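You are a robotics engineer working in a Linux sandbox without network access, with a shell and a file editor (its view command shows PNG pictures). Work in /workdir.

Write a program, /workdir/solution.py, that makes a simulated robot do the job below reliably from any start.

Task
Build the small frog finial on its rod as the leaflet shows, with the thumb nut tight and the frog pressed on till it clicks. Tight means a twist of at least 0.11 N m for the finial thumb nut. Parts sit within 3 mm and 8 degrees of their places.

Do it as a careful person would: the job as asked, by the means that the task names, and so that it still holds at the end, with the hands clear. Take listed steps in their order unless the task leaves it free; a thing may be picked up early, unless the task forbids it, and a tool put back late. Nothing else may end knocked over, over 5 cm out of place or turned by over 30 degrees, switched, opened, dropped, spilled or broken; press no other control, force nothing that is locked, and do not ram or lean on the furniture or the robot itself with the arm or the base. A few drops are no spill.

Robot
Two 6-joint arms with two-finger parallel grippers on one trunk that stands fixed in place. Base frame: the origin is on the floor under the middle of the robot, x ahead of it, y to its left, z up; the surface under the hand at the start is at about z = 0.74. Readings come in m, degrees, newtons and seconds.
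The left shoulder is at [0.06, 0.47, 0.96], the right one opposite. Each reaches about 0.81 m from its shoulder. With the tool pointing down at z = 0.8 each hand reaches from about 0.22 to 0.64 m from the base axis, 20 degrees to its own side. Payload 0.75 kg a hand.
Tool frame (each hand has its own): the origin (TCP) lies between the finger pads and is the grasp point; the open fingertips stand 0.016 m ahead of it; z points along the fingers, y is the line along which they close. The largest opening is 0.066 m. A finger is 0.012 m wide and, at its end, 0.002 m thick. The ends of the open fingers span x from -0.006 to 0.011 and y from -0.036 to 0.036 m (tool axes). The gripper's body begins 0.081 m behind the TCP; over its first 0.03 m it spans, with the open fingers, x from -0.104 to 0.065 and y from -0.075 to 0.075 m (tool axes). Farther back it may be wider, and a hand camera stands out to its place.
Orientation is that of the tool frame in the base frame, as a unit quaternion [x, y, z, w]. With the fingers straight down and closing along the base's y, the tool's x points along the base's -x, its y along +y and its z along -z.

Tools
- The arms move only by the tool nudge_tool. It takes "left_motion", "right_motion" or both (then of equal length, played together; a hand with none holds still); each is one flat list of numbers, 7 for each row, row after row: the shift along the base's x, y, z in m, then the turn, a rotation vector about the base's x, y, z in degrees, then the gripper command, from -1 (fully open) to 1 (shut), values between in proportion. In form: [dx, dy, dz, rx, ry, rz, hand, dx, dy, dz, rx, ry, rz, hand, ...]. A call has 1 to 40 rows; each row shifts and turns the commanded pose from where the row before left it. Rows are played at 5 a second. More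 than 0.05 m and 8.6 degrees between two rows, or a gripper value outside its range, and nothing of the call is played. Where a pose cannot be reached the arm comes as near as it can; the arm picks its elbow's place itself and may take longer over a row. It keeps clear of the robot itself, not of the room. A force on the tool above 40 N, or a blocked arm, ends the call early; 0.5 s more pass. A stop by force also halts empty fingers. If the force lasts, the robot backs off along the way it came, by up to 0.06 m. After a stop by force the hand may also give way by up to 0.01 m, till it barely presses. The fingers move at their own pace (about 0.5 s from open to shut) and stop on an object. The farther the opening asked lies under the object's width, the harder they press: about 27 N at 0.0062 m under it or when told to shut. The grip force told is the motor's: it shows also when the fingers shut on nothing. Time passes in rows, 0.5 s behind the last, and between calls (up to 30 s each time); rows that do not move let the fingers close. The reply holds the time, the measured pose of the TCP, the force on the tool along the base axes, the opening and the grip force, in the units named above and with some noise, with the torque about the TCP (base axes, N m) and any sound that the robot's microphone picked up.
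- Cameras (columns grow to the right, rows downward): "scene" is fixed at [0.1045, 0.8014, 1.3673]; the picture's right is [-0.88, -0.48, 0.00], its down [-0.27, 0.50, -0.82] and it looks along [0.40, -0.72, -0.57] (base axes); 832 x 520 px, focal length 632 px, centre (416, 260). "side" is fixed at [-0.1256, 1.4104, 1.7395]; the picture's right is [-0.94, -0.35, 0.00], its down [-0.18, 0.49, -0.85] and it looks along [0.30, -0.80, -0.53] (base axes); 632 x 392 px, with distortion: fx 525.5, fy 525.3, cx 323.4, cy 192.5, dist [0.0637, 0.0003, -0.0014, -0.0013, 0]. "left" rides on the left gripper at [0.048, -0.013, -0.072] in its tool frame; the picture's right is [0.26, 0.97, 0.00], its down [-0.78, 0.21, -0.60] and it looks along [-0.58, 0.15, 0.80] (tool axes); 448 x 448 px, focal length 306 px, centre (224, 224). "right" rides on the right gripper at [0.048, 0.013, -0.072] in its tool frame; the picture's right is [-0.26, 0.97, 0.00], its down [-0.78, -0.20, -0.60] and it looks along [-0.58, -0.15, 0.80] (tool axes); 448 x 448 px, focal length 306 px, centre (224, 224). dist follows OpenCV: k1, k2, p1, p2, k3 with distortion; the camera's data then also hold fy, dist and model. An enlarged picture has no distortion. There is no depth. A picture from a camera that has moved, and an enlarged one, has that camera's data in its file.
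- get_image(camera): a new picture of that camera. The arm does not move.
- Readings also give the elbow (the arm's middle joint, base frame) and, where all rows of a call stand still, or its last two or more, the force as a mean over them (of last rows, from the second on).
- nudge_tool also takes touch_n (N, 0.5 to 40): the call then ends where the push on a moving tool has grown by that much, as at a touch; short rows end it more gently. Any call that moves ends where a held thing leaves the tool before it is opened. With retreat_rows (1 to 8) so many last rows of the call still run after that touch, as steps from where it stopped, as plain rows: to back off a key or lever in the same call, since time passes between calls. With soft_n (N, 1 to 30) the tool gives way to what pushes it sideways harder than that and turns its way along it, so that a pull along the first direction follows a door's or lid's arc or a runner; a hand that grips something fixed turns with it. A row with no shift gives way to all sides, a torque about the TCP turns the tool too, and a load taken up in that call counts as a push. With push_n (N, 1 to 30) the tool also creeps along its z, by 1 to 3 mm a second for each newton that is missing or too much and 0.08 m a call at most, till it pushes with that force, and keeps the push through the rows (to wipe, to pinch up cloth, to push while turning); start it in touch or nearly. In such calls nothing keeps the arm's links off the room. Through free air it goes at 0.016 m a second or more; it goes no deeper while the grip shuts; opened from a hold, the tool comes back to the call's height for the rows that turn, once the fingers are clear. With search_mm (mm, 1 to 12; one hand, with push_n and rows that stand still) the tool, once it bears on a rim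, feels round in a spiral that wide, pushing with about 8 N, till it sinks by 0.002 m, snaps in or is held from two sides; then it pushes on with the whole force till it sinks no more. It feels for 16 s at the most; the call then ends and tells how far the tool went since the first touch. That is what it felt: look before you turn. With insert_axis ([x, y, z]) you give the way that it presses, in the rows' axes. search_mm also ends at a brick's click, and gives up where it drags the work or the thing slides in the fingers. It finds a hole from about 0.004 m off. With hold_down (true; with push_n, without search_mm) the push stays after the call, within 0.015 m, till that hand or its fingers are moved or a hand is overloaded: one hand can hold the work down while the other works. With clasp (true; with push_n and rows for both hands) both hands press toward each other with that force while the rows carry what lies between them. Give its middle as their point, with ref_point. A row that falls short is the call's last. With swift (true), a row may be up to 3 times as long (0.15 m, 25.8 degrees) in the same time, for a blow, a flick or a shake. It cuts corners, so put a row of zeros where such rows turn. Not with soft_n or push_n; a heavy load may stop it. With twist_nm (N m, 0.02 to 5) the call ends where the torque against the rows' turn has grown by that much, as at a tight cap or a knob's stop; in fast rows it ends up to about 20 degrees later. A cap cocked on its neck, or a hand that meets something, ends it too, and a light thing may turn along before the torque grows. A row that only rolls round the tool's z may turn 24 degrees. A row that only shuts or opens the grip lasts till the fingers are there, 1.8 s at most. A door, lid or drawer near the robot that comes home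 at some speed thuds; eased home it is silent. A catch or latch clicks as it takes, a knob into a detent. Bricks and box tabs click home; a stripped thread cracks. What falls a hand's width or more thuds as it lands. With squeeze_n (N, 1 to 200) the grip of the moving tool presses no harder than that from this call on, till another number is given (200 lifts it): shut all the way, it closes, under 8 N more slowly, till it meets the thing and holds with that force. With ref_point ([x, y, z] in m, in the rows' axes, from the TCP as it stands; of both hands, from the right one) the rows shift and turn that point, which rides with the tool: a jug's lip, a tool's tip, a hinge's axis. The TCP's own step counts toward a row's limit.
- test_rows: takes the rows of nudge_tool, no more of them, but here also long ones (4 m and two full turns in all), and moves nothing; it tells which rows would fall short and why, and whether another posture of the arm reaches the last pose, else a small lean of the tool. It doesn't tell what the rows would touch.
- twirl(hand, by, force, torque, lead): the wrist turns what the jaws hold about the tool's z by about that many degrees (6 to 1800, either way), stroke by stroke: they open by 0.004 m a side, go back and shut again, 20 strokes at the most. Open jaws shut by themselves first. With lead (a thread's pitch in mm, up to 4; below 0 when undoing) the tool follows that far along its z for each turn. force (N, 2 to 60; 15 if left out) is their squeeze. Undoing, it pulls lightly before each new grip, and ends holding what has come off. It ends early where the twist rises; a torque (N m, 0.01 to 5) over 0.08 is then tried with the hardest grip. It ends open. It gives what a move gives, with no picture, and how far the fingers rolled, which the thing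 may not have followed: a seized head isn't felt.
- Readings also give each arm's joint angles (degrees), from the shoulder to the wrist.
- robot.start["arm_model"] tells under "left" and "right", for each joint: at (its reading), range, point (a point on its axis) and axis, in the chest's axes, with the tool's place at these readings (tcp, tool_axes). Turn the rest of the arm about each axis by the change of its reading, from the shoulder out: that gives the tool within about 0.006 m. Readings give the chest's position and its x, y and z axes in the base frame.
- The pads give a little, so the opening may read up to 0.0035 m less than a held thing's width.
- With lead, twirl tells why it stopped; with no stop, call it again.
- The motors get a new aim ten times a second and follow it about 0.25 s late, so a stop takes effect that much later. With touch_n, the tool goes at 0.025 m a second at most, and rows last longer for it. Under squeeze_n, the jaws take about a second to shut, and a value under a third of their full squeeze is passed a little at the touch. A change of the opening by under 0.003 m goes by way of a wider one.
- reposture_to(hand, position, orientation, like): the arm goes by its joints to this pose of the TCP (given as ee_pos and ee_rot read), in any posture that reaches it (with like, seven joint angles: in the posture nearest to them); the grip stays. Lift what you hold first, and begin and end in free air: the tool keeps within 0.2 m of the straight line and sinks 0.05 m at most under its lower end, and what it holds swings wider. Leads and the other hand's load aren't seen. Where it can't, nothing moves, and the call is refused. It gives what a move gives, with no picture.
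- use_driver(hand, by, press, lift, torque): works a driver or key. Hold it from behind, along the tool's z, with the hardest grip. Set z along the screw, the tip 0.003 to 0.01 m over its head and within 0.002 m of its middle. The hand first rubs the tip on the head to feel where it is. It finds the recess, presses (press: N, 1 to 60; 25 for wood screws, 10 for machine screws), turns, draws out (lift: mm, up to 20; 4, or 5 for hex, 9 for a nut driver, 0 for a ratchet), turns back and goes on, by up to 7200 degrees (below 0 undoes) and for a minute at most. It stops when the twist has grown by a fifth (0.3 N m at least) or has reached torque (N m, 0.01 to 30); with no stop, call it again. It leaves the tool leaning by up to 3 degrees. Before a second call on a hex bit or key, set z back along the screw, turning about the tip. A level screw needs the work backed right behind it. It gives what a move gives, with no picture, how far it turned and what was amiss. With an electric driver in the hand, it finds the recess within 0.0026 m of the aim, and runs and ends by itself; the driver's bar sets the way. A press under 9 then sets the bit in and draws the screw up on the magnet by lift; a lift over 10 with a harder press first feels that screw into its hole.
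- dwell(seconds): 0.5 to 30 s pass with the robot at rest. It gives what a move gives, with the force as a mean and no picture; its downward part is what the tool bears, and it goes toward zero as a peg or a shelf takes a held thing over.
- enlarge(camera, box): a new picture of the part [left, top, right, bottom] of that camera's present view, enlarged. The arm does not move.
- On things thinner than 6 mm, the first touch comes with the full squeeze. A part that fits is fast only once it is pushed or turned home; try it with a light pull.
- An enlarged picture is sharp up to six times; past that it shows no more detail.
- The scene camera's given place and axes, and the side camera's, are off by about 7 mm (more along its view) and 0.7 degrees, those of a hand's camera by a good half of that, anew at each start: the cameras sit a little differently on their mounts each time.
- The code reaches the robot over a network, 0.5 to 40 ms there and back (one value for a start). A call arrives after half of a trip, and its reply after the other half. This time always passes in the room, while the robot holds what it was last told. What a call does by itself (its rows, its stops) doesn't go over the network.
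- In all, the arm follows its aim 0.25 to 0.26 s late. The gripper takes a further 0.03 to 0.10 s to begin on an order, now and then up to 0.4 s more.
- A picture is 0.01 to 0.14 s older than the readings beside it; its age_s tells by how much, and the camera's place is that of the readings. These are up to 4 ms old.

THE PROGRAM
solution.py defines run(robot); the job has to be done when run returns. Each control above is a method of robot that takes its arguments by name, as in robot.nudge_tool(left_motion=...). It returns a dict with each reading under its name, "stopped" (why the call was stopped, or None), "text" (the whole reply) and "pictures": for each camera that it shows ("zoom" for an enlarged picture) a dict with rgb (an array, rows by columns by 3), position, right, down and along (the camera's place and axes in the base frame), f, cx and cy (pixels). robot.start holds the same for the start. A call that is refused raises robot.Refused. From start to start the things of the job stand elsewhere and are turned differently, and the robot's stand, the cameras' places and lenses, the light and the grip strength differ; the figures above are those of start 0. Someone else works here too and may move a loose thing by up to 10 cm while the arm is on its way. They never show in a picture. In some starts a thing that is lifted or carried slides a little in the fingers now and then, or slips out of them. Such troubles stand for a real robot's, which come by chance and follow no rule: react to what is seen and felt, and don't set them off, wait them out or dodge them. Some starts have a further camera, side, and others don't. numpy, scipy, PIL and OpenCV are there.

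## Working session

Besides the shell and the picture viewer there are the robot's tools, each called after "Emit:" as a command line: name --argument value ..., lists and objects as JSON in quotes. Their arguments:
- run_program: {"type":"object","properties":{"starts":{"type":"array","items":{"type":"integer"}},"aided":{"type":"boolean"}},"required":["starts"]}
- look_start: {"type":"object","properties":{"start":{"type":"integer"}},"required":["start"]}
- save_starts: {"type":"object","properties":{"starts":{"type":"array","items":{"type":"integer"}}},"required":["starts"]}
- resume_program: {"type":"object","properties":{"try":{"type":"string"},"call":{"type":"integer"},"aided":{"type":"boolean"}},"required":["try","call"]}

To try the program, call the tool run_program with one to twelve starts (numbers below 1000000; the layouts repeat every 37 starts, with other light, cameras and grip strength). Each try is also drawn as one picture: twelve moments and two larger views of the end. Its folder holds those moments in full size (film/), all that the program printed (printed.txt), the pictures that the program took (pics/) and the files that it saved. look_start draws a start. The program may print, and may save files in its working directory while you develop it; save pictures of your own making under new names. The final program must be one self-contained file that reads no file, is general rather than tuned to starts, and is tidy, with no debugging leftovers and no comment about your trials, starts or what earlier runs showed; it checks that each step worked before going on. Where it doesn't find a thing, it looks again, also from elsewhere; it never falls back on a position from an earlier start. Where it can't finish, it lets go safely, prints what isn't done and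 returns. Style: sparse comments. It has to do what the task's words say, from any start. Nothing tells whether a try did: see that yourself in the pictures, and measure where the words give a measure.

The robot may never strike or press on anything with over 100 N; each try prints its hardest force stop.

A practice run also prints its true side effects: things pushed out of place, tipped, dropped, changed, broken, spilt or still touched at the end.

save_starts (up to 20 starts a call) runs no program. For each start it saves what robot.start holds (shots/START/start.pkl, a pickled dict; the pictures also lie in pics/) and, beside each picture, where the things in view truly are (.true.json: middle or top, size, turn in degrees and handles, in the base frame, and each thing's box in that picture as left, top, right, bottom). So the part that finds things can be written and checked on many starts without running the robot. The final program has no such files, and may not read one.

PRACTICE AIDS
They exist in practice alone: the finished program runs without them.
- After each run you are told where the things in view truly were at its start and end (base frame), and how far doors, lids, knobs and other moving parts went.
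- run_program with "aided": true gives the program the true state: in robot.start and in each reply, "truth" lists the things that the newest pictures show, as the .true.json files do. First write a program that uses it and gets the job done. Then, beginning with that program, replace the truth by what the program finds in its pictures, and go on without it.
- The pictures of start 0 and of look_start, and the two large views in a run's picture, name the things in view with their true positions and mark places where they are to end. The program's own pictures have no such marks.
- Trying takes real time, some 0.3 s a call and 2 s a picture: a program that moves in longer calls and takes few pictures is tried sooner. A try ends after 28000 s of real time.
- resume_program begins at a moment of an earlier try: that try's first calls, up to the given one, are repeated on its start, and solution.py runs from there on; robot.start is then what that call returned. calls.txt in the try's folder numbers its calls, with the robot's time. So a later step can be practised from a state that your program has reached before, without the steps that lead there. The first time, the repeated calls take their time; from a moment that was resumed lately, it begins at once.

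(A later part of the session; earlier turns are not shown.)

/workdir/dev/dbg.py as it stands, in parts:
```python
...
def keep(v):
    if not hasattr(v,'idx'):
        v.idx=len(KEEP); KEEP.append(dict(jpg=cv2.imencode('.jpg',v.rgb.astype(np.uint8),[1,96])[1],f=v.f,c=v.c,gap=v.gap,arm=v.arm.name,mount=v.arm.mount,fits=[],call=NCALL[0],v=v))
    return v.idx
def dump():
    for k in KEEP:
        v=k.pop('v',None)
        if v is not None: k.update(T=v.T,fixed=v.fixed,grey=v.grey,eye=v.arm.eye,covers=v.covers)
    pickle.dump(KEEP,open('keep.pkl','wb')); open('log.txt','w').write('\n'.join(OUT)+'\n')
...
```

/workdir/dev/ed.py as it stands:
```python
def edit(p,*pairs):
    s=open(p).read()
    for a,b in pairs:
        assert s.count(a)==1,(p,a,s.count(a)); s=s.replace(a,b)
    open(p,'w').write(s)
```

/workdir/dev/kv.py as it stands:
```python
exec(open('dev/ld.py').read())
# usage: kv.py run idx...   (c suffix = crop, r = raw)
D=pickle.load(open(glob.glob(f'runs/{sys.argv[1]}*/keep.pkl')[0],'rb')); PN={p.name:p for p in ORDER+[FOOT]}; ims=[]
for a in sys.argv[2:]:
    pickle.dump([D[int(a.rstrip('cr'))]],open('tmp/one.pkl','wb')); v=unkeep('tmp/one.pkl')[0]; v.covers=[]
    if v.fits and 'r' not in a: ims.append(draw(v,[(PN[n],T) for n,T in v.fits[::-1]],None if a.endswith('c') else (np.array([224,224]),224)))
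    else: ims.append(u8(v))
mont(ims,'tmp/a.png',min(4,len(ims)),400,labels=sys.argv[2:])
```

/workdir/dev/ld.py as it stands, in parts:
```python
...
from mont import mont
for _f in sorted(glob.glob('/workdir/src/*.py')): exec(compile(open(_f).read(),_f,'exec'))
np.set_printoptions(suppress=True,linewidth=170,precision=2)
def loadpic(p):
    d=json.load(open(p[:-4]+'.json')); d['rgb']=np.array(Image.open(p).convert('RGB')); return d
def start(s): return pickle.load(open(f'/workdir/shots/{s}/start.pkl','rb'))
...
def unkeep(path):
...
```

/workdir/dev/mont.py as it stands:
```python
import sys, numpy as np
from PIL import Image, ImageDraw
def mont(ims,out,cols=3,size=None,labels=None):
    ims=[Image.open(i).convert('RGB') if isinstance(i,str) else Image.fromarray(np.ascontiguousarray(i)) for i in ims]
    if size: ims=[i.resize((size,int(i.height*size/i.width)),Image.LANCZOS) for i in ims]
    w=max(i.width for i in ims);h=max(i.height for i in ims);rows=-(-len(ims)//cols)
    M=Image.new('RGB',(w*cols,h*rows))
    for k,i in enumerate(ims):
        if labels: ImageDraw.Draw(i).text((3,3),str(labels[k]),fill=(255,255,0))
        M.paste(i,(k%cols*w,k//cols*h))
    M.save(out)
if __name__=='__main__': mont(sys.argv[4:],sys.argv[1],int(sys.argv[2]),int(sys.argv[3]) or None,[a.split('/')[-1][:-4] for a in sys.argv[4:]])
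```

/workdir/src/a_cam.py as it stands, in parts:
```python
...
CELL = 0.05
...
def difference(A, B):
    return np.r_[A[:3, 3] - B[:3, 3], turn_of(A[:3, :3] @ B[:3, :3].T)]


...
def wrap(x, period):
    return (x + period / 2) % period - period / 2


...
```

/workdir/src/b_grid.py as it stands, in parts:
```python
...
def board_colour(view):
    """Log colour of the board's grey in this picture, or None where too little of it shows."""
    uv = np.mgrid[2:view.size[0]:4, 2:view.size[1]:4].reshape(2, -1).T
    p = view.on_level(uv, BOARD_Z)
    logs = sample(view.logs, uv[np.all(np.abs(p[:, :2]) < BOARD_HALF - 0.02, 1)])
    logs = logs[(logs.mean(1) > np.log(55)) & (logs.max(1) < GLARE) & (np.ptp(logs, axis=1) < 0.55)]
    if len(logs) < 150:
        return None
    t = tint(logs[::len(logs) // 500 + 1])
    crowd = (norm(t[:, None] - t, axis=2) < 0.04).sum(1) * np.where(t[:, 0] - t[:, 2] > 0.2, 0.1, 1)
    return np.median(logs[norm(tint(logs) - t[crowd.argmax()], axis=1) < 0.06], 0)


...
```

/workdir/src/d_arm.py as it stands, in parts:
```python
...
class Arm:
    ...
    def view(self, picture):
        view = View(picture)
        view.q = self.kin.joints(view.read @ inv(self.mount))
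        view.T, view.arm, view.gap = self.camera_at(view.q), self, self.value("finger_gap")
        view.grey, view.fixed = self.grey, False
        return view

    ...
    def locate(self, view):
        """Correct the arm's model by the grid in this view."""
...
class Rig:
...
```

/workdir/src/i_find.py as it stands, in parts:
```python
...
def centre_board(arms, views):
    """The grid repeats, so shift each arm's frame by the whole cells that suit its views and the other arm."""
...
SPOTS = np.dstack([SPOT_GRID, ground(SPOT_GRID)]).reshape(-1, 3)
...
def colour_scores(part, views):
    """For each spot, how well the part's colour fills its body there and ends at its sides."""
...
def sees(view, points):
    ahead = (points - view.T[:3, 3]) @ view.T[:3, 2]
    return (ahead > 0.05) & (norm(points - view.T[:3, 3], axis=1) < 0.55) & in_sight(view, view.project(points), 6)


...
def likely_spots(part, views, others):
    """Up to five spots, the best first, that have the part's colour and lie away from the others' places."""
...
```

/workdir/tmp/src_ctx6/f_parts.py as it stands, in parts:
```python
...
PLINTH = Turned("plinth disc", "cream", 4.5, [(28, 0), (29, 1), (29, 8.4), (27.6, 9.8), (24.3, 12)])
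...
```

Emit:
run_program --starts '[117,113,196,129]' --aided true

```text
start 117: the program ran to its end; ended at 2650 s after 1072 calls; force stops 0; side effects: none; picture: runs/045_start117/film.png
truly, at the start (base frame, m): weighted finial foot middle [0.57, 0.251, 0.841], turned -176.0 degrees; plinth disc middle [0.39, -0.277, 0.755], turned 126.0 degrees; waisted spool middle [0.611, -0.058, 0.764], turned -7.0 degrees; bead ring middle [0.509, 0.046, 0.754], turned -153.0 degrees; flared cup middle [0.544, -0.228, 0.757], turned 96.0 degrees; finial ball middle [0.324, 0.267, 0.774], turned -172.0 degrees; neck collar middle [0.427, 0.158, 0.756], turned -156.0 degrees; lily pad middle [0.314, -0.004, 0.753], turned -1.0 degrees; finial thumb nut middle [0.596, 0.117, 0.754], turned 176.0 degrees; little frog middle [0.374, -0.144, 0.768], turned -63.0 degrees; finial project board middle [0.462, -0.031, 0.744], turned -91.0 degrees
truly, at the end (base frame, m): weighted finial foot middle [0.57, 0.251, 0.841], turned -176.0 degrees; plinth disc middle [0.32, -0.23, 0.755], turned 142.0 degrees; waisted spool middle [0.611, -0.058, 0.764], turned -7.0 degrees; bead ring middle [0.425, 0.277, 0.754], turned -32.0 degrees; flared cup middle [0.544, -0.228, 0.757], turned 96.0 degrees; finial ball middle [0.46, -0.032, 0.774], turned -79.0 degrees; neck collar middle [0.427, 0.158, 0.756], turned -156.0 degrees; lily pad middle [0.314, -0.004, 0.753], turned -1.0 degrees; finial thumb nut middle [0.448, -0.331, 0.754], turned 15.0 degrees; little frog middle [0.375, -0.144, 0.768], turned -63.0 degrees
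  seek thumb nut 70 true 110
  seek thumb nut 0 true 180
  seek finial ball 67 true 110
  seek finial ball 0 true 180
  seek bead ring 0 true 180
--- tumbled
  seek finial ball 180 true 180
  seek bead ring 180 true 180
Attempt 1 with the plinth disc: no good grip was found on the plinth disc.
  seek plinth disc 0 true 0
Attempt 2 with the plinth disc: no good grip was found on the plinth disc.
  seek plinth disc 0 true 0
Attempt 3 with the plinth disc: no good grip was found on the plinth disc.
  seek plinth disc 0 true 0
Attempt 4 with the plinth disc: no good grip was found on the plinth disc.
  seek plinth disc None true 0
Attempt 5 with the plinth disc: the plinth disc is not seen on the rod.
  seek plinth disc 0 true 0
Attempt 6 with the plinth disc: no good grip was found on the plinth disc.
  seek plinth disc None true 0
Attempt 7 with the plinth disc: the plinth disc is not seen on the rod.
  seek plinth disc 0 true 0
Attempt 8 with the plinth disc: no good grip was found on the plinth disc.
  seek plinth disc None true 0
Attempt 9 with the plinth disc: the plinth disc is not seen on the rod.
Gave up: the plinth disc could not be fitted.
Not done: plinth disc, waisted spool, bead ring, flared cup, finial ball, neck collar, thumb nut, lily pad, frog.
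calls 750 time 2650.4 cpu 366 real 2425

start 113: the program ran to its end; ended at 1734 s after 636 calls; force stops 0; side effects: none; picture: runs/045_start113/film.png
truly, at the start (base frame, m): weighted finial foot middle [0.408, -0.09, 0.841], turned 176.0 degrees; plinth disc middle [0.469, -0.284, 0.755], turned -108.0 degrees; waisted spool middle [0.656, 0.126, 0.764], turned -136.0 degrees; bead ring middle [0.525, 0.238, 0.754], turned -98.0 degrees; flared cup middle [0.531, -0.041, 0.757], turned -100.0 degrees; finial ball middle [0.614, -0.051, 0.774], turned -145.0 degrees; neck collar middle [0.463, -0.2, 0.756], turned -87.0 degrees; lily pad middle [0.402, 0.066, 0.753], turned 13.0 degrees; finial thumb nut middle [0.527, -0.21, 0.754], turned 78.0 degrees; little frog middle [0.566, -0.318, 0.768], turned 125.0 degrees; finial project board middle [0.515, -0.032, 0.744], turned -90.0 degrees
truly, at the end (base frame, m): weighted finial foot middle [0.408, -0.09, 0.841], turned 176.0 degrees; plinth disc middle [0.408, -0.09, 0.775], turned -70.0 degrees; waisted spool middle [0.656, 0.126, 0.764], turned -136.0 degrees; bead ring middle [0.525, 0.238, 0.754], turned -98.0 degrees; flared cup middle [0.531, -0.041, 0.757], turned -100.0 degrees; finial ball middle [0.614, -0.051, 0.774], turned -145.0 degrees; neck collar middle [0.463, -0.2, 0.756], turned -87.0 degrees; lily pad middle [0.402, 0.066, 0.753], turned 13.0 degrees; finial thumb nut middle [0.614, -0.232, 0.754], turned 75.0 degrees; little frog middle [0.566, -0.318, 0.768], turned 125.0 degrees
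  seek bead ring None true 0
thumb nut tumble TROUBLE the thumb nut is not seen where it was
finial ball tumble TROUBLE the finial ball is not seen where it was
waisted spool tumble TROUBLE the waisted spool is not seen where it was
--- tumbled
  seek finial ball 0 true 0
  seek waisted spool None true 0
plinth disc seated, true tilt 0
Attempt 1 with the waisted spool: the foot is not seen where it was.
  seek waisted spool None true 0
Attempt 2 with the waisted spool: the foot is not seen where it was.
  seek waisted spool None true 0
Attempt 3 with the waisted spool: the foot is not seen where it was.
  seek waisted spool None true 0
Attempt 4 with the waisted spool: the foot is not seen where it was.
  seek waisted spool None true 0
Attempt 5 with the waisted spool: the foot is not seen where it was.
  seek waisted spool None true 0
Attempt 6 with the waisted spool: the foot is not seen where it was.
  seek waisted spool None true 0
Attempt 7 with the waisted spool: the foot is not seen where it was.
  seek waisted spool None true 0
Attempt 8 with the waisted spool: the foot is not seen where it was.
  seek waisted spool None true 0
Attempt 9 with the waisted spool: the foot is not seen where it was.
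Gave up: the waisted spool could not be fitted.
Not done: waisted spool, bead ring, flared cup, finial ball, neck collar, thumb nut, lily pad, frog.
calls 379 time 1733.6 cpu 366 real 1560

start 196: the program ran to its end; ended at 1184 s after 574 calls; force stops 0; side effects: none; picture: runs/045_start196/film.png
truly, at the start (base frame, m): weighted finial foot middle [0.502, -0.006, 0.841], turned 150.0 degrees; plinth disc middle [0.516, -0.252, 0.755], turned 85.0 degrees; waisted spool middle [0.269, 0.158, 0.764], turned -25.0 degrees; bead ring middle [0.385, 0.0, 0.754], turned -2.0 degrees; flared cup middle [0.326, -0.13, 0.757], turned -128.0 degrees; finial ball middle [0.439, 0.213, 0.774], turned 166.0 degrees; neck collar middle [0.307, -0.239, 0.756], turned 6.0 degrees; lily pad middle [0.314, 0.036, 0.753], turned 166.0 degrees; finial thumb nut middle [0.299, 0.292, 0.754], turned 95.0 degrees; little frog middle [0.315, -0.054, 0.768], turned 42.0 degrees; finial project board middle [0.417, 0.008, 0.744], turned -90.0 degrees
truly, at the end (base frame, m): weighted finial foot middle [0.502, -0.006, 0.841], turned 150.0 degrees; plinth disc middle [0.502, -0.006, 0.775], turned 135.0 degrees; waisted spool middle [0.502, -0.006, 0.796], turned -50.0 degrees; bead ring middle [0.502, -0.005, 0.816], turned 148.0 degrees; flared cup middle [0.502, -0.006, 0.829], turned -170.0 degrees; finial ball middle [0.502, -0.006, 0.862], turned 10.0 degrees; neck collar middle [0.502, -0.006, 0.894], turned 145.0 degrees; lily pad middle [0.314, 0.036, 0.753], turned 166.0 degrees; finial thumb nut middle [0.502, -0.006, 0.906], turned -147.0 degrees; little frog middle [0.315, -0.054, 0.768], turned 42.0 degrees; finial project board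 middle [0.417, 0.008, 0.744], turned -90.0 degrees; finial leaflet middle [0.718, 0.111, 0.873], turned -88.0 degrees
  seek thumb nut 0 true 180
finial ball tumble TROUBLE the finial ball is not seen where it was
  seek bead ring 0 true 180
--- tumbled
  seek finial ball 0 true 0
  seek bead ring 180 true 180
plinth disc seated, true tilt 0
waisted spool seated, true tilt 0
  seek bead ring 0 true 0
bead ring seated, true tilt 0
Attempt 1 with the flared cup: the flared cup is not in the hand.
  seek flared cup 0 true 0
flared cup seated, true tilt 0
finial ball seated, true tilt 0
neck collar seated, true tilt 0
  seek thumb nut 0 true 180
  seek thumb nut 0 true 180
Attempt 1 with the thumb nut: the thumb nut is not in the hand.
Traceback (most recent call last):
  File "solution.py", line 1714, in run
    _run(robot)
    ~~~~^^^^^^^
  File "solution.py", line 1608, in run
    stage()
    ~~~~~^^
  File "solution.py", line 1592, in build
    self.mount(self.to_do[0])
    ~~~~~~~~~~^^^^^^^^^^^^^^^
  File "solution.py", line 1677, in g
    try: r=f(self,*a)
           ~^^^^^^^^^
  File "solution.py", line 1565, in mount
    return self.seat(part)
           ~~~~~~~~~^^^^^^
  File "solution.py", line 1752, in seat2
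    _seat(self,part); print(part.name,'seated, true tilt',TR.get(NM[part],{}).get('tilt'))
    ~~~~~^^^^^^^^^^^
  File "solution.py", line 1517, in seat
    self.screw(self.rise_on_rod(NUT))
    ~~~~~~~~~~^^^^^^^^^^^^^^^^^^^^^^^
  File "solution.py", line 1757, in sc2
    if NS[0]>1 or rise<0.003: raise RuntimeError('screw again / low %f'%rise)
                              ^^^^^^^^^^^^^^^^^^^^^^^^^^^^^^^^^^^^^^^^^^^^^^^
RuntimeError: screw again / low -0.000628
calls 421 time 1183.8 cpu 114 real 1210

start 129: the program ran to its end; ended at 4550 s after 2190 calls; force stops 0; side effects: none; picture: runs/045_start129/film.png
truly, at the start (base frame, m): weighted finial foot middle [0.518, -0.061, 0.841], turned -24.0 degrees; plinth disc middle [0.376, -0.231, 0.755], turned 68.0 degrees; waisted spool middle [0.496, 0.145, 0.764], turned 164.0 degrees; bead ring middle [0.558, 0.08, 0.754], turned -144.0 degrees; flared cup middle [0.317, -0.033, 0.757], turned 110.0 degrees; finial ball middle [0.283, 0.094, 0.774], turned 160.0 degrees; neck collar middle [0.496, 0.073, 0.756], turned 43.0 degrees; lily pad middle [0.278, 0.188, 0.753], turned -21.0 degrees; finial thumb nut middle [0.351, 0.217, 0.754], turned 145.0 degrees; little frog middle [0.282, -0.197, 0.768], turned 115.0 degrees; finial project board middle [0.414, 0.097, 0.744], turned -89.0 degrees; finial leaflet middle [0.721, 0.137, 0.873], turned -93.0 degrees
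truly, at the end (base frame, m): weighted finial foot middle [0.518, -0.061, 0.841], turned -24.0 degrees; plinth disc middle [0.518, -0.061, 0.775], turned 13.0 degrees; waisted spool middle [0.518, -0.061, 0.796], turned -131.0 degrees; bead ring middle [0.517, -0.061, 0.816], turned 76.0 degrees; flared cup middle [0.517, -0.061, 0.829], turned 91.0 degrees; finial ball middle [0.518, -0.06, 0.862], turned 140.0 degrees; neck collar middle [0.517, -0.061, 0.894], turned 3.0 degrees; lily pad middle [0.278, 0.188, 0.753], turned -21.0 degrees; finial thumb nut middle [0.397, -0.168, 0.754], turned 176.0 degrees; little frog middle [0.282, -0.197, 0.768], turned 115.0 degrees
  seek thumb nut 0 true 180
finial ball tumble TROUBLE the finial ball is not seen where it was
  seek waisted spool 90 true 90
  seek waisted spool 0 true 180
--- tumbled
  seek finial ball 0 true 0
  seek waisted spool 180 true 180
plinth disc seated, true tilt 0
  seek waisted spool 90 true 90
  seek waisted spool 0 true 0
waisted spool seated, true tilt 0
bead ring seated, true tilt 0
flared cup seated, true tilt 0
finial ball seated, true tilt 0
neck collar seated, true tilt 0
  seek thumb nut 0 true 180
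  seek thumb nut 0 true 180
  seek thumb nut 0 true 180
Attempt 1 with the thumb nut: the thumb nut finds no thread.
  seek thumb nut 0 true 180
  seek thumb nut 0 true 180
  seek thumb nut 0 true 180
  seek thumb nut 0 true 180
Attempt 2 with the thumb nut: the thumb nut finds no thread.
  seek thumb nut 0 true 180
  seek thumb nut 0 true 180
  seek thumb nut 0 true 180
  seek thumb nut 0 true 180
Attempt 3 with the thumb nut: the thumb nut finds no thread.
  seek thumb nut 0 true 180
  seek thumb nut 0 true 180
  seek thumb nut 0 true 180
  seek thumb nut 0 true 180
Attempt 4 with the thumb nut: the thumb nut finds no thread.
  seek thumb nut 0 true 180
  seek thumb nut 0 true 180
  seek thumb nut 0 true 180
  seek thumb nut 0 true 180
Attempt 5 with the thumb nut: the thumb nut finds no thread.
  seek thumb nut 0 true 180
  seek thumb nut 0 true 180
  seek thumb nut 0 true 180
  seek thumb nut 0 true 180
Attempt 6 with the thumb nut: the thumb nut finds no thread.
  seek thumb nut 0 true 180
  seek thumb nut 0 true 180
Attempt 7 with the thumb nut: the foot is not seen where it was.
  seek thumb nut 0 true 180
  seek thumb nut 0 true 180
  seek thumb nut 0 true 180
  seek thumb nut 0 true 180
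Attempt 8 with the thumb nut: the thumb nut finds no thread.
  seek thumb nut 0 true 180
  seek thumb nut 0 true 180
  seek thumb nut 0 true 180
  seek thumb nut 0 true 180
Attempt 9 with the thumb nut: the thumb nut finds no thread.
Gave up: the thumb nut could not be fitted.
Not done: thumb nut, lily pad, frog.
calls 1623 time 4550.1 cpu 459 real 4600
```

```bash
cd /workdir; grep -v "option" runs/045_start113/log.txt | cut -c1-170 | head -48; grep option runs/045_start113/log.txt | head -16 | cut -c14-
```

```text
   5    18.1    nofix 3
   6    20.3    nofix 4
   8    26.4    nofix 5
  15    55.3 take_stock  
  15    55.3 seek bead ring  [0. 0. 1.]
  17    73.9    nofix 12
  18    79.8    nofix 13
  19    86.3    nofix 14
  19    86.3    any_pose bead ring [ 12. 272. 749.] [12, 13, 14] None [(0.22, 94), (0.22, 86), (0.19, 91), (0.19, 88)]
  20    97.6    nofix 15
  21   101.1    nofix 16
  22   104.3    nofix 17
  24   111.4    nofix 19
  25   113.7    nofix 20
  32   139.9 take_stock  
  33   148.5    fit refit foot [27] 0.79 [-0.   0.7 -0. ] [-0.  0. -0.] gap 66.0
  33   148.5 plan_righting thumb nut
  33   148.5   -> plan_righting (right [   6.3 -175.1  763.8] 2.6616)
  33   148.5 turn_up thumb nut right [   6.3 -175.1  763.8] 2.6616
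  33   148.5 plan_release thumb nut right [ 4.5 -0.   6.6] 2.6616
  33   148.5   -> plan_release [ 140.7 -150.   813. ]
  33   148.5 pick thumb nut right [   6.3 -175.1  763.8]
  35   158.2    fit refit thumb nut [28] 0.2 [ 6.4 -3.1  0. ] [0. 0. 0.] gap 66.0
  35   158.2 TROUBLE in pick the thumb nut is not seen where it was
  35   158.2 TROUBLE in turn_up the thumb nut is not seen where it was
  35   158.2 withdraw left
  37   160.5 withdraw right
  41   171.9 plan_righting finial ball
  41   171.9   -> plan_righting (left [ 91.5 -14.1 779.4] 2.4435)
  41   171.9 turn_up finial ball left [ 91.5 -14.1 779.4] 2.4435
  41   171.9 plan_release finial ball left [19.1 -0.  -9.7] 2.4435
  41   171.9   -> plan_release [  7.6 113.1 791.2]
  41   171.9 pick finial ball left [ 91.5 -14.1 779.4]
  43   182.4    nofix 29
  43   182.4    fit refit finial ball [29] 0.1 [-6.7 -2.9  0.1] [-0.  0. -0.] gap 66.0
  43   182.4 TROUBLE in pick the finial ball is not seen where it was
  43   182.4 TROUBLE in turn_up the finial ball is not seen where it was
  43   182.4 withdraw left
  48   196.7 withdraw right
  50   198.7 plan_righting waisted spool
  50   198.7   -> plan_righting (left [132.2 158.5 763. ] 2.5307)
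  50   198.7 turn_up waisted spool left [132.2 158.5 763. ] 2.5307
  50   198.7 plan_release waisted spool left [15.7 -0.  -8.6] 2.5307
  50   198.7   -> plan_release [  5.9 110.2 801.2]
  50   198.7 pick waisted spool left [132.2 158.5 763. ]
  51   206.6    nofix 30
  51   206.6    fit refit waisted spool [30] 0.11 [ 2.7 -2.9  1.8] [-0.  0. -0.] gap 66.0
  51   206.6 TROUBLE in pick the waisted spool is not seen where it was
   option foot 0.79 [-105.7  -57.5] 0
   option plinth disc 0.88 [ -43.7 -251.9] 0
   option waisted spool 0.84 [140.1 159.1] 0
   option bead ring 0.47 [  9.2 271. ] 0
   option bead ring 0.36 [  9.3 220.9] 0
   option flared cup 0.86 [16.3 -7.6] 0
   option finial ball 0.81 [ 99.6 -17.6] 0
   option neck collar 0.84 [ -50.8 -167.6] 0
   option thumb nut 0.85 [  13.1 -176.5] 0
   option lily pad 0.72 [-112.6   98. ] 0
   option frog 0.83 [  52.6 -285.1] 35
   option bead ring 0.12 [  3.1 278.3] 0
   option foot 0.71 [-105.6  -58.4] 0
   option plinth disc 0.83 [ -43.7 -251.8] 0
   option waisted spool 0.85 [140.1 159. ] 0
   option bead ring 0.89 [  9.2 271.1] 0
```

```bash
cd /workdir && python3 dev/kv.py 045_start113 0r 1r 2r 3r 4r 5r 12r 13r 28 29 30 31 && grep -E "fit refit foot|TROUBLE|nofix" runs/045_start113/log.txt | cut -c1-110 | sed -n '24,60p'
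```

```text
  66   264.3    nofix 38
  67   269.3    nofix 39
  69   285.8    nofix 40
  70   291.2    nofix 41
  71   295.2    nofix 42
  74   312.8    nofix 44
  80   320.9    nofix 45
  95   349.7    fit refit foot [48] 0.79 [ 0.  0. -0.] [-0.  0.  0.] gap 65.8
  96   351.0    fit refit foot [49] 0.77 [-0.   0.1 -0. ] [-0. -0.  0.] gap 65.8
  98   359.9    nofix 50
  98   359.9    fit refit foot [50] 0.1 [8.1 7.  1.2] [-0.  0.  0.] gap 66.0
  98   359.9 TROUBLE in seen_on_rod the foot is not seen where it was
  98   359.9 TROUBLE in rise_on_rod the foot is not seen where it was
 115   415.9    nofix 60
 116   418.4    nofix 61
 117   423.0    nofix 62
 118   438.4    nofix 63
 119   443.3    nofix 64
 120   448.9    nofix 65
 121   463.6    nofix 66
 122   467.8    nofix 67
 123   472.8    nofix 68
 124   482.0    nofix 69
 125   483.1    nofix 70
 126   486.2    nofix 71
 127   497.9    nofix 72
 127   497.9    fit refit foot [72] 0.1 [8.7 3.3 0.4] [ 0. -0.  0.] gap 66.0
 127   497.9 TROUBLE in recover the foot is not seen where it was
 141   540.6    nofix 79
 142   544.1    nofix 80
 143   547.4    nofix 81
 145   554.4    nofix 83
 146   556.7    nofix 84
 148   571.1    nofix 85
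 149   575.8    nofix 86
 150   580.9    nofix 87
 152   598.0    nofix 88
```

View /workdir/tmp/a.png

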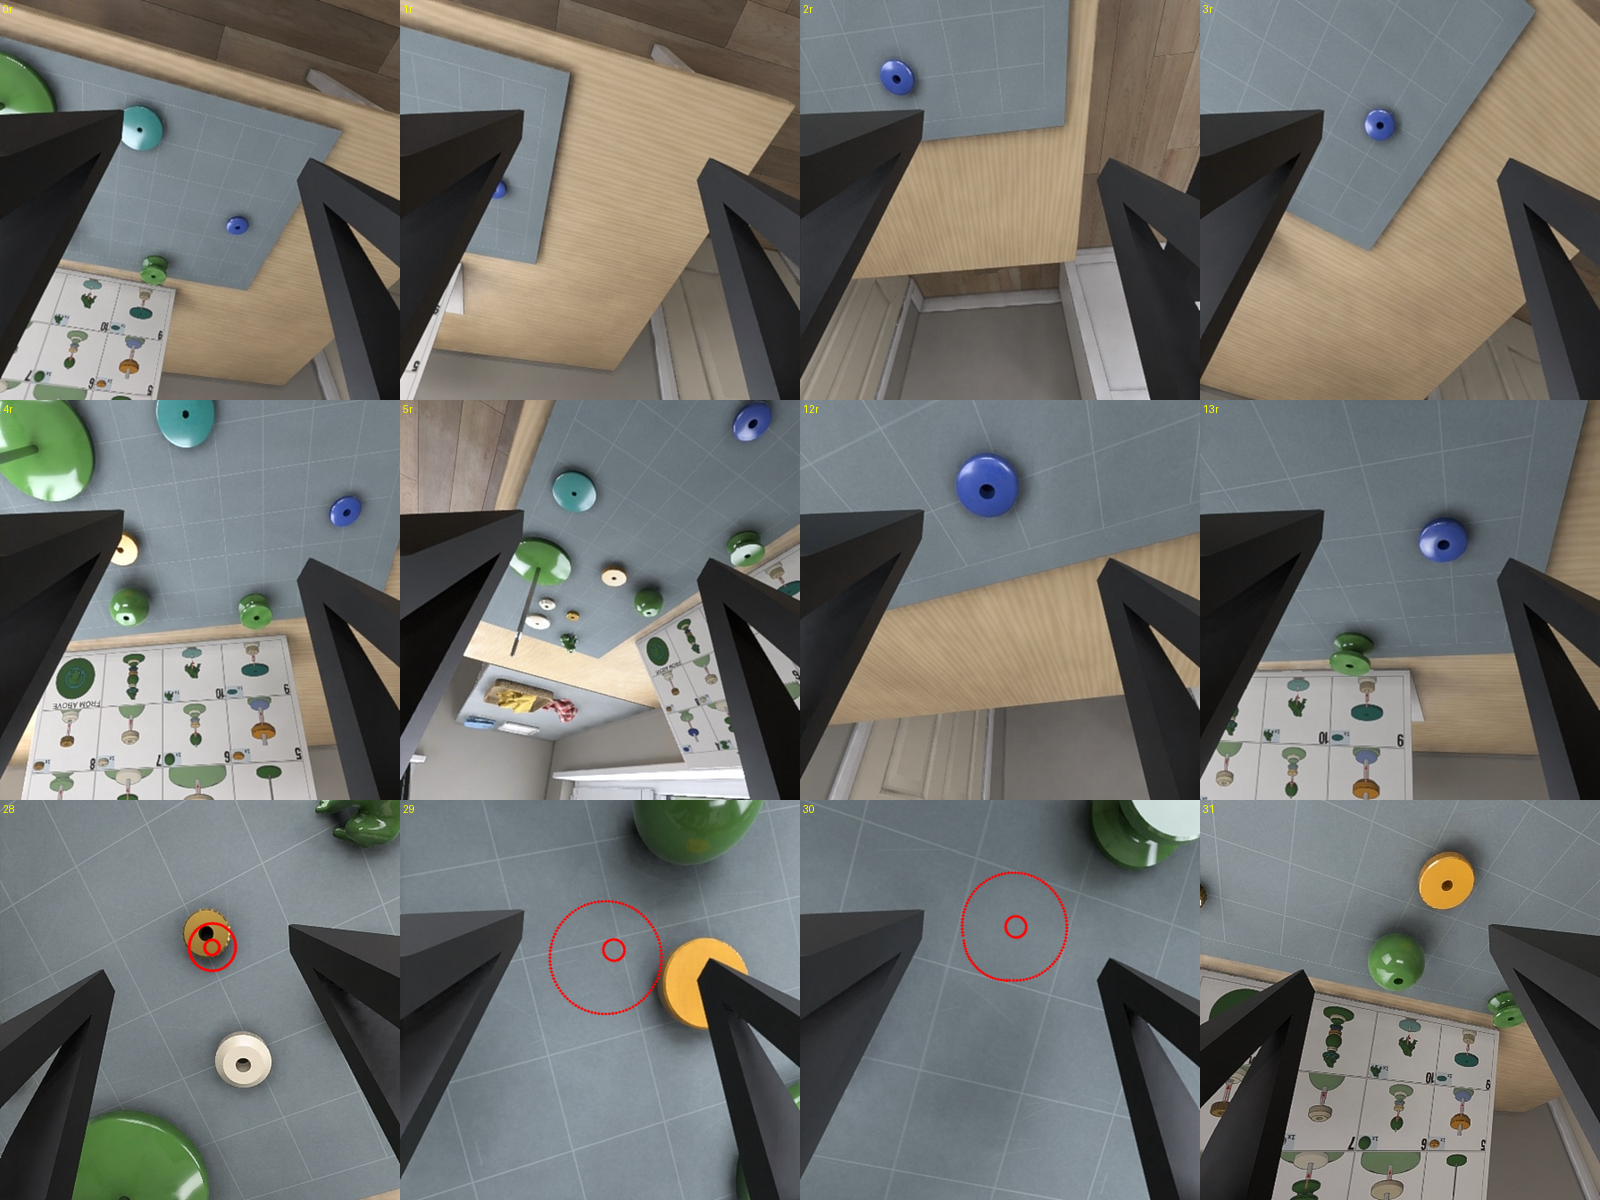

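```bash
cd /workdir && ls runs/045_start113/pics | head -20 | tr '\n' ' '; cat > tmp/c2.py <<'E'
exec(open('dev/ld.py').read())
run,s,name=sys.argv[1],int(sys.argv[2]),sys.argv[3]
class R: pass
r=R(); r.start=start(s); rig=Rig(r); arm=rig.arms[name]
_fg=fit_grid
def fit_grid(v,span):
    f=_fg(v,span)
    if f is None: print('   no grid',span,end='')
    else:
        d=difference(f[0],v.T); print('   span',span,'d',d[:3]*1e3,np.degrees(d[3:]),'sd',np.sqrt(np.diag(inv(f[1])))[:3]*1e3,end='')
    return f
pics=[r.start['pictures'][name]]+[loadpic(p) for p in sorted(glob.glob(f'runs/{run}/pics/*_{name}.png'))[1:9]]
V=[]
for i,p in enumerate(pics):
    v=arm.view(p); arm.locate(v); V.append(v); print(' ->',i-1,v.fixed,'\n        err',(arm.errors*1e3).round().astype(int))
    if i in(3,6): e=arm.errors[:2].copy(); centre_board(list(rig.arms.values()),V[1:]); print('shift',arm.errors[:2]-e)
E
python3 tmp/c2.py 045_start113 113 left
```

```text
000_left.json 000_left.png 000_right.json 000_right.png 000_scene.json 000_scene.png 000_side.json 000_side.png 004_left.json 004_left.png 006_left.json 006_left.png 009_left.json 009_left.png 011_left.json 011_left.png 014_left.json 014_left.png 018_left.json 018_left.png    span 7.5 d [  6.45 -19.44   0.58] [0.89 2.03 2.44] sd [0.62 0.82 0.64] -> -1 True 
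        err [  9 -15   0   0   1  17   2   2   2 -23  24 -27   0   0   0  -1   2  -1]
   span 4.5 d [ 0.05 -1.43  0.42] [0.   0.07 0.05] sd [0.36 0.53 0.41] -> 0 True 
        err [  9 -16  -1  -1   1  26   3   0  -5 -24  40 -19  -2  -2   1   2  -2  -1]
   span 4.5 d [ 3.07  0.7  -0.58] [-0.07 -0.11 -0.04] sd [0.66 1.15 0.94] -> 1 True 
        err [  6 -17  -1  -2   2  13   2   0  -1 -24  33 -32  -2  -3   0   0  -2  -1]
   span 4.5 d [ -1.18 -46.48   0.07] [-0.02 -0.15 -0.06] sd [0.59 1.02 0.4 ] -> 2 True 
        err [ 39 -39  -6   0   1  11   3   0  -8 -24  40 -37  31  20  -3   2   0   4]
shift [-0.05  0.05]
   span 1.5 d [ 5.25 11.62 -7.59] [ 0.03 -0.01  0.1 ] sd [0.54 0.47 0.15] -> 3 False 
        err [-11  11  -6   0   1  11   3   0  -8 -24  40 -37  31  20  -3   2   0   4]
   span 1.5 d [-10.85 -12.05  -0.55] [-0.06 -0.02  0.01] sd [0.37 0.3  0.19] -> 4 False 
        err [-11  11  -6   0   1  11   3   0  -8 -24  40 -37  31  20  -3   2   0   4]
   span 1.5 d [  0.68 -15.84  10.  ] [-0.14  0.11  0.12] sd [0.47 0.33 0.35] -> 5 False 
        err [-11  11  -6   0   1  11   3   0  -8 -24  40 -37  31  20  -3   2   0   4]
shift [0. 0.]
   span 1.5 d [  3.71 -10.13   7.35] [ 0.03  0.02 -0.07] sd [0.18 0.19 0.12] -> 6 False 
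        err [-11  11  -6   0   1  11   3   0  -8 -24  40 -37  31  20  -3   2   0   4]
   span 1.5 d [-14.46 -12.71   7.41] [-0.09 -0.03  0.02] sd [0.1  0.15 0.1 ] -> 7 False 
        err [-11  11  -6   0   1  11   3   0  -8 -24  40 -37  31  20  -3   2   0   4]
```

```bash
cd /workdir && python3 - <<'E'
exec(open('dev/ed.py').read())
edit('src/b_grid.py',('''        return None
    return T, info
''','''        return None
    T[:2, 3] = view.T[:2, 3] + wrap(T[:2, 3] - view.T[:2, 3], CELL)
    return T, info
'''))
E
cat > tmp/c3.py <<'E'
import re
src=open('dev/ld.py').read().replace("open(_f).read()","open(_f).read().replace('        if miss @ weight @ miss >','        LOG.append((miss @ weight @ miss,difference(T,view.T),self.fixes))\\n        if miss @ weight @ miss >')")
LOG=[]; exec(src)
class R: pass
for run in sys.argv[1:]:
    s=int(run.split('start')[1]); r=R(); r.start=start(s); rig=Rig(r); LOG.clear(); V=[]; nof=0
    for n,a in rig.arms.items(): a.locate(a.view(r.start['pictures'][n]))
    for p in sorted(glob.glob(f'{run}/pics/*_*.png'),key=lambda p:int(p.split('/')[-1].split('_')[0]))[:100]:
        n=p.split('_')[-1][:-4]
        if n not in rig.arms or '/000_' in p: continue
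        a=rig.arms[n]; v=a.view(loadpic(p)); a.locate(v); V.append(v); nof+=not v.fixed
        if len(V) in (3,6,9,12): centre_board(list(rig.arms.values()),V)
    m=np.array([l[0] for l in LOG]); print(run[5:],len(V),'nofix',nof,'pct',np.percentile(m,[50,90,97]).round(),'early max',round(max(l[0] for l in LOG if l[2]<7)),[(round(l[0]),l[2],np.round(l[1][:3]*1e3).tolist()) for l in LOG if l[0]>45],flush=True)
E
(python3 tmp/c3.py runs/045_start113 runs/044_start80 runs/044_start157 runs/044_start150 runs/037_start19 runs/034_start0 > tmp/c3a.txt &
python3 tmp/c3.py runs/044_start122 runs/044_start166 runs/044_start90 runs/045_start196 runs/037_start16 runs/034_start9 > tmp/c3b.txt; wait); cat tmp/c3[ab].txt | cut -c1-260
```

```text
045_start113 95 nofix 5 pct [3. 7. 9.] early max 7 []
044_start80 95 nofix 12 pct [3. 7. 9.] early max 6 []
044_start157 96 nofix 9 pct [ 3. 12. 20.] early max 9 []
044_start150 96 nofix 3 pct [3. 6. 8.] early max 7 []
037_start19 96 nofix 4 pct [ 4. 12. 26.] early max 26 [(101, 52, [0.0, -0.0, -2.0])]
034_start0 96 nofix 1 pct [ 4. 10. 14.] early max 14 []
044_start122 95 nofix 9 pct [3. 6. 8.] early max 6 []
044_start166 95 nofix 4 pct [ 3.  7. 11.] early max 7 []
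044_start90 95 nofix 7 pct [ 2.  7. 12.] early max 9 [(73, 14, [-0.0, 1.0, 0.0])]
045_start196 93 nofix 14 pct [2. 7. 8.] early max 5 []
037_start16 96 nofix 5 pct [ 3.  7. 11.] early max 8 []
034_start9 95 nofix 8 pct [ 3.  8. 10.] early max 13 []
```

```bash
cd /workdir && awk '/mount plinth/{f=1} f' runs/045_start117/log.txt | grep -vE "option|push miss|nofix" | cut -c1-150 | head -42; grep -E "any_pose plinth" runs/045_start117/log.txt | cut -c1-200;  grep -h -B3 "TROUBLE in pick the finial ball" runs/045_start196/log.txt runs/045_start129/log.txt | cut -c1-150
```

```text
 148   576.4 mount plinth disc
 148   576.4 plan_relay plinth disc 
 148   576.4   -> plan_relay (inf (right [ -64.  -245.3  764.6]) [-135. -200.  749.])
 148   576.4 pick plinth disc right [ -64.  -245.3  764.6]
 150   588.0    fit refit plinth disc [58] 0.86 [-0.1  0.1 -0. ] [-0. -0.  0.] gap 66.3
 151   590.1    fit refit plinth disc [59] 0.89 [ 0.  0. -0.] [ 0. -0.  0.] gap 66.3
 157   598.4 put_down [-135. -200.  749.]
 161   605.1 let_go 0.786
 163   607.8 plan_relay plinth disc 
 163   607.8   -> plan_relay (inf (right [-132.8 -197.9  764.6]) [-135. -200.  749.])
 163   607.8 pick plinth disc right [-132.8 -197.9  764.6]
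 164   612.9    fit refit plinth disc [61] 0.84 [-1.7 -1.6 -0. ] [-0.  0. -0.] gap 66.2
 165   615.0    fit refit plinth disc [62] 0.87 [ 0.1  0.1 -0. ] [-0. -0. -0.] gap 66.2
 170   622.1 put_down [-135. -200.  749.]
 174   628.0 let_go 0.786
 176   630.5 plan_relay plinth disc 
 176   630.5   -> plan_relay (inf (right [-132.8 -197.9  764.6]) [-135. -200.  749.])
 176   630.5 pick plinth disc right [-132.8 -197.9  764.6]
 177   634.3    fit refit plinth disc [64] 0.85 [-2.4 -1.3 -0. ] [-0.  0.  0.] gap 66.0
 178   636.4    fit refit plinth disc [65] 0.86 [ 0.   0.2 -0. ] [-0. -0. -0.] gap 66.0
 182   642.8 put_down [-135. -200.  749.]
 186   649.1 let_go 0.786
 188   651.8 plan_relay plinth disc 
 188   651.8   -> plan_relay (inf (right [-132.8 -197.9  764.6]) [-135. -200.  749.])
 188   651.8 pick plinth disc right [-132.8 -197.9  764.6]
 189   656.1    fit refit plinth disc [67] 0.85 [-1.9 -1.3 -0. ] [-0.  0. -0.] gap 66.0
 190   658.2    fit refit plinth disc [68] 0.87 [ 0.2 -0.1  0.1] [ 0. -0.  0.] gap 66.0
 194   664.8 put_down [-135. -200.  749.]
 198   670.9 let_go 0.786
 200   673.6 recover plinth disc 
 200   673.6 withdraw left
 202   675.7 withdraw right
 219   736.5 take_stock  
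 219   736.5 seek plinth disc  [0. 0. 1.]
 222   762.9    any_pose plinth disc [-136. -200.  749.] [82, 83, 84] (array([-136.3, -200.9,  749. ]), 0) [(0.9, 1), (0.9, 1), (0.9, 1), (0.88, 0)]
 224   778.7    fit refit foot [85] 0.77 [-0.5 -0.3 -0. ] [ 0.  0. -0.] gap 66.1
 224   778.7 plan_relay plinth disc 
 224   778.7   -> plan_relay (inf (right [-134.1 -198.8  764.6]) [-135. -200.  749.])
 224   778.7 pick plinth disc right [-134.1 -198.8  764.6]
 226   788.7    fit refit plinth disc [86] 0.87 [-0.1  0.  -0. ] [-0. -0.  0.] gap 65.9
 227   790.8    fit refit plinth disc [87] 0.88 [-0.1 -0.  -0.1] [ 0. -0. -0.] gap 65.9
 233   799.0 put_down [-135. -200.  749.]
 222   762.9    any_pose plinth disc [-136. -200.  749.] [82, 83, 84] (array([-136.3, -200.9,  749. ]), 0) [(0.9, 1), (0.9, 1), (0.9, 1), (0.88, 0)]
 302   981.1    any_pose plinth disc [-164. -480.  740.] [112, 113, 114] None [(0.07, 89), (0.06, 138), (0.06, 138), (0.06, 131)]
 306  1015.8    any_pose plinth disc [-164. -524.  740.] [115, 116, 117] None [(0.03, 180), (0.03, 146), (0.03, 146), (0.03, 145)]
 310  1049.4    any_pose plinth disc [-164. -436.  740.] [118, 119, 120] None [(0.05, 117), (0.04, 180), (0.04, 0), (0.03, 150)]
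 314  1084.8    any_pose plinth disc [-164. -568.  740.] [121, 122, 123] None [(0.02, 180), (0.02, 160), (0.02, 160), (0.02, 159)]
 318  1118.3    any_pose plinth disc [-168. -132.  749.] [124, 125, 126] (array([-136.5, -201.5,  749. ]), 0) [(0.87, 0), (0.87, 0), (0.85, 0), (0.66, 180)]
 393  1318.4    any_pose plinth disc [-136. -204.  749.] [152, 153, 154] (array([-136.4, -202.4,  749. ]), 0) [(0.89, 1), (0.89, 1), (0.89, 1), (0.89, 1)]
 473  1536.0    any_pose plinth disc [-164. -476.  740.] [182, 183, 184] None [(0.06, 135), (0.06, 129), (0.06, 129), (0.05, 135)]
 477  1569.2    any_pose plinth disc [-164. -520.  740.] [185, 186, 187] None [(0.03, 180), (0.03, 160), (0.03, 159), (0.03, 147)]
 481  1603.5    any_pose plinth disc [-164. -432.  740.] [188, 189, 190] None [(0.03, 180), (0.03, 152), (0.03, 151), (0.03, 141)]
 485  1637.1    any_pose plinth disc [-164. -564.  740.] [191, 192, 193] None [(0.02, 180), (0.02, 160), (0.02, 160), (0.02, 159)]
 489  1670.4    any_pose plinth disc [-164. -388.  740.] [194, 195, 196] None [(0.03, 180), (0.02, 150), (0.02, 149), (0.02, 149)]
 516  1789.7    any_pose plinth disc [-136. -204.  749.] [212, 213, 214] (array([-136.2, -201.9,  749. ]), 0) [(0.89, 1), (0.89, 1), (0.89, 1), (0.89, 1)]
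 596  2005.2    any_pose plinth disc [-164. -480.  740.] [242, 243, 244] None [(0.03, 180), (0.03, 167), (0.03, 160), (0.03, 160)]
 600  2040.5    any_pose plinth disc [-164. -524.  740.] [245, 246, 247] None [(0.03, 180), (0.03, 160), (0.02, 160), (0.02, 160)]
 604  2075.0    any_pose plinth disc [-164. -436.  740.] [248, 249, 250] None [(0.04, 115), (0.04, 0), (0.03, 180), (0.03, 150)]
 608  2110.3    any_pose plinth disc [-164. -568.  740.] [251, 252, 253] None [(0.02, 180), (0.02, 160), (0.02, 160), (0.02, 159)]
 612  2143.7    any_pose plinth disc [-164. -392.  740.] [254, 255, 256] None [(0.03, 150), (0.03, 144), (0.03, 144), (0.03, 143)]
 639  2259.7    any_pose plinth disc [-136. -204.  749.] [272, 273, 274] (array([-136.1, -201.7,  749. ]), 0) [(0.9, 1), (0.9, 1), (0.9, 1), (0.9, 1)]
 723  2481.0    any_pose plinth disc [-164. -480.  740.] [302, 303, 304] None [(0.04, 160), (0.04, 150), (0.04, 149), (0.04, 21)]
 727  2513.8    any_pose plinth disc [-164. -524.  740.] [305, 306, 307] None [(0.03, 180), (0.03, 162), (0.03, 161), (0.03, 160)]
 731  2546.8    any_pose plinth disc [-164. -436.  740.] [308, 309, 310] None [(0.04, 0), (0.03, 180), (0.03, 151), (0.03, 150)]
 735  2579.4    any_pose plinth disc [-164. -568.  740.] [311, 312, 313] None [(0.02, 180), (0.02, 160), (0.02, 160), (0.02, 160)]
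 739  2612.3    any_pose plinth disc [-164. -392.  740.] [314, 315, 316] None [(0.04, 0), (0.03, 180), (0.03, 150), (0.03, 149)]
  39   138.1   -> plan_release [  7.8 213.5 786.7]
  39   138.1 pick finial ball left [ 30.1 211.4 779. ]
  41   154.2    fit refit finial ball [20] 0.08 [-2.8  3.9  0. ] [0. 0. 0.] gap 66.2
  41   154.2 TROUBLE in pick the finial ball is not seen where it was
--
  41   146.6   -> plan_release [ -7.8 136.5 786.7]
  41   146.6 pick finial ball left [-122.1   -1.1  779. ]
  43   163.3    fit refit finial ball [20] 0.1 [-5.3 -7.1  0. ] [-0.  0. -0.] gap 66.0
  43   163.3 TROUBLE in pick the finial ball is not seen where it was
```

```bash
cd /workdir; python3 dev/kv.py 045_start117 106r 107r 108r 109r 110r 111r 112r 124r; cat > tmp/s1.py <<'E'
exec(open('dev/ld.py').read())
D=pickle.load(open('runs/045_start117/keep.pkl','rb'))
for a in (100,170,230,290):
    pickle.dump(D[a:a+12],open('tmp/one.pkl','wb')); V=unkeep('tmp/one.pkl')
    sc=colour_scores(PLINTH,V); near=norm(SPOTS[:,:2]-[-.136,-.202],axis=1)<.012
    print(a,''.join(v.arm.name[0] for v in V),'true',sc[near].max().round(2),'seen',[int(sees(v,np.array([[-.136,-.202,.757]]))[0]) for v in V],[( (s[:2]*1e3).round().tolist(),sc[norm(SPOTS-s,axis=1).argmin()].round(2)) for s in likely_spots(PLINTH,V,{})])
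E
python3 tmp/s1.py
```

```text
100 llllrrrrrrlr true 0.0 seen [0, 0, 0, 0, 0, 0, 0, 0, 0, 0, 0, 0] [([-164.0, -480.0], np.float64(0.44)), ([-164.0, -524.0], np.float64(0.43)), ([-164.0, -436.0], np.float64(0.43)), ([-164.0, -568.0], np.float64(0.43)), ([-164.0, -392.0], np.float64(0.42))]
170 llllrrrrrrlr true 0.0 seen [0, 0, 0, 0, 0, 0, 0, 0, 0, 0, 0, 0] [([-164.0, -476.0], np.float64(0.44)), ([-164.0, -520.0], np.float64(0.44)), ([-164.0, -432.0], np.float64(0.43)), ([-164.0, -564.0], np.float64(0.43)), ([-164.0, -388.0], np.float64(0.42))]
230 llllrrrrrrlr true 0.0 seen [0, 0, 0, 0, 0, 0, 0, 0, 0, 0, 0, 0] [([-164.0, -480.0], np.float64(0.44)), ([-164.0, -524.0], np.float64(0.43)), ([-164.0, -436.0], np.float64(0.43)), ([-164.0, -568.0], np.float64(0.43)), ([-164.0, -392.0], np.float64(0.42))]
290 llllrrrrrrlr true 0.0 seen [0, 0, 0, 0, 0, 0, 0, 0, 0, 0, 0, 0] [([-164.0, -476.0], np.float64(0.44)), ([-164.0, -520.0], np.float64(0.43)), ([-164.0, -432.0], np.float64(0.43)), ([-164.0, -564.0], np.float64(0.43)), ([-164.0, -388.0], np.float64(0.42))]
```

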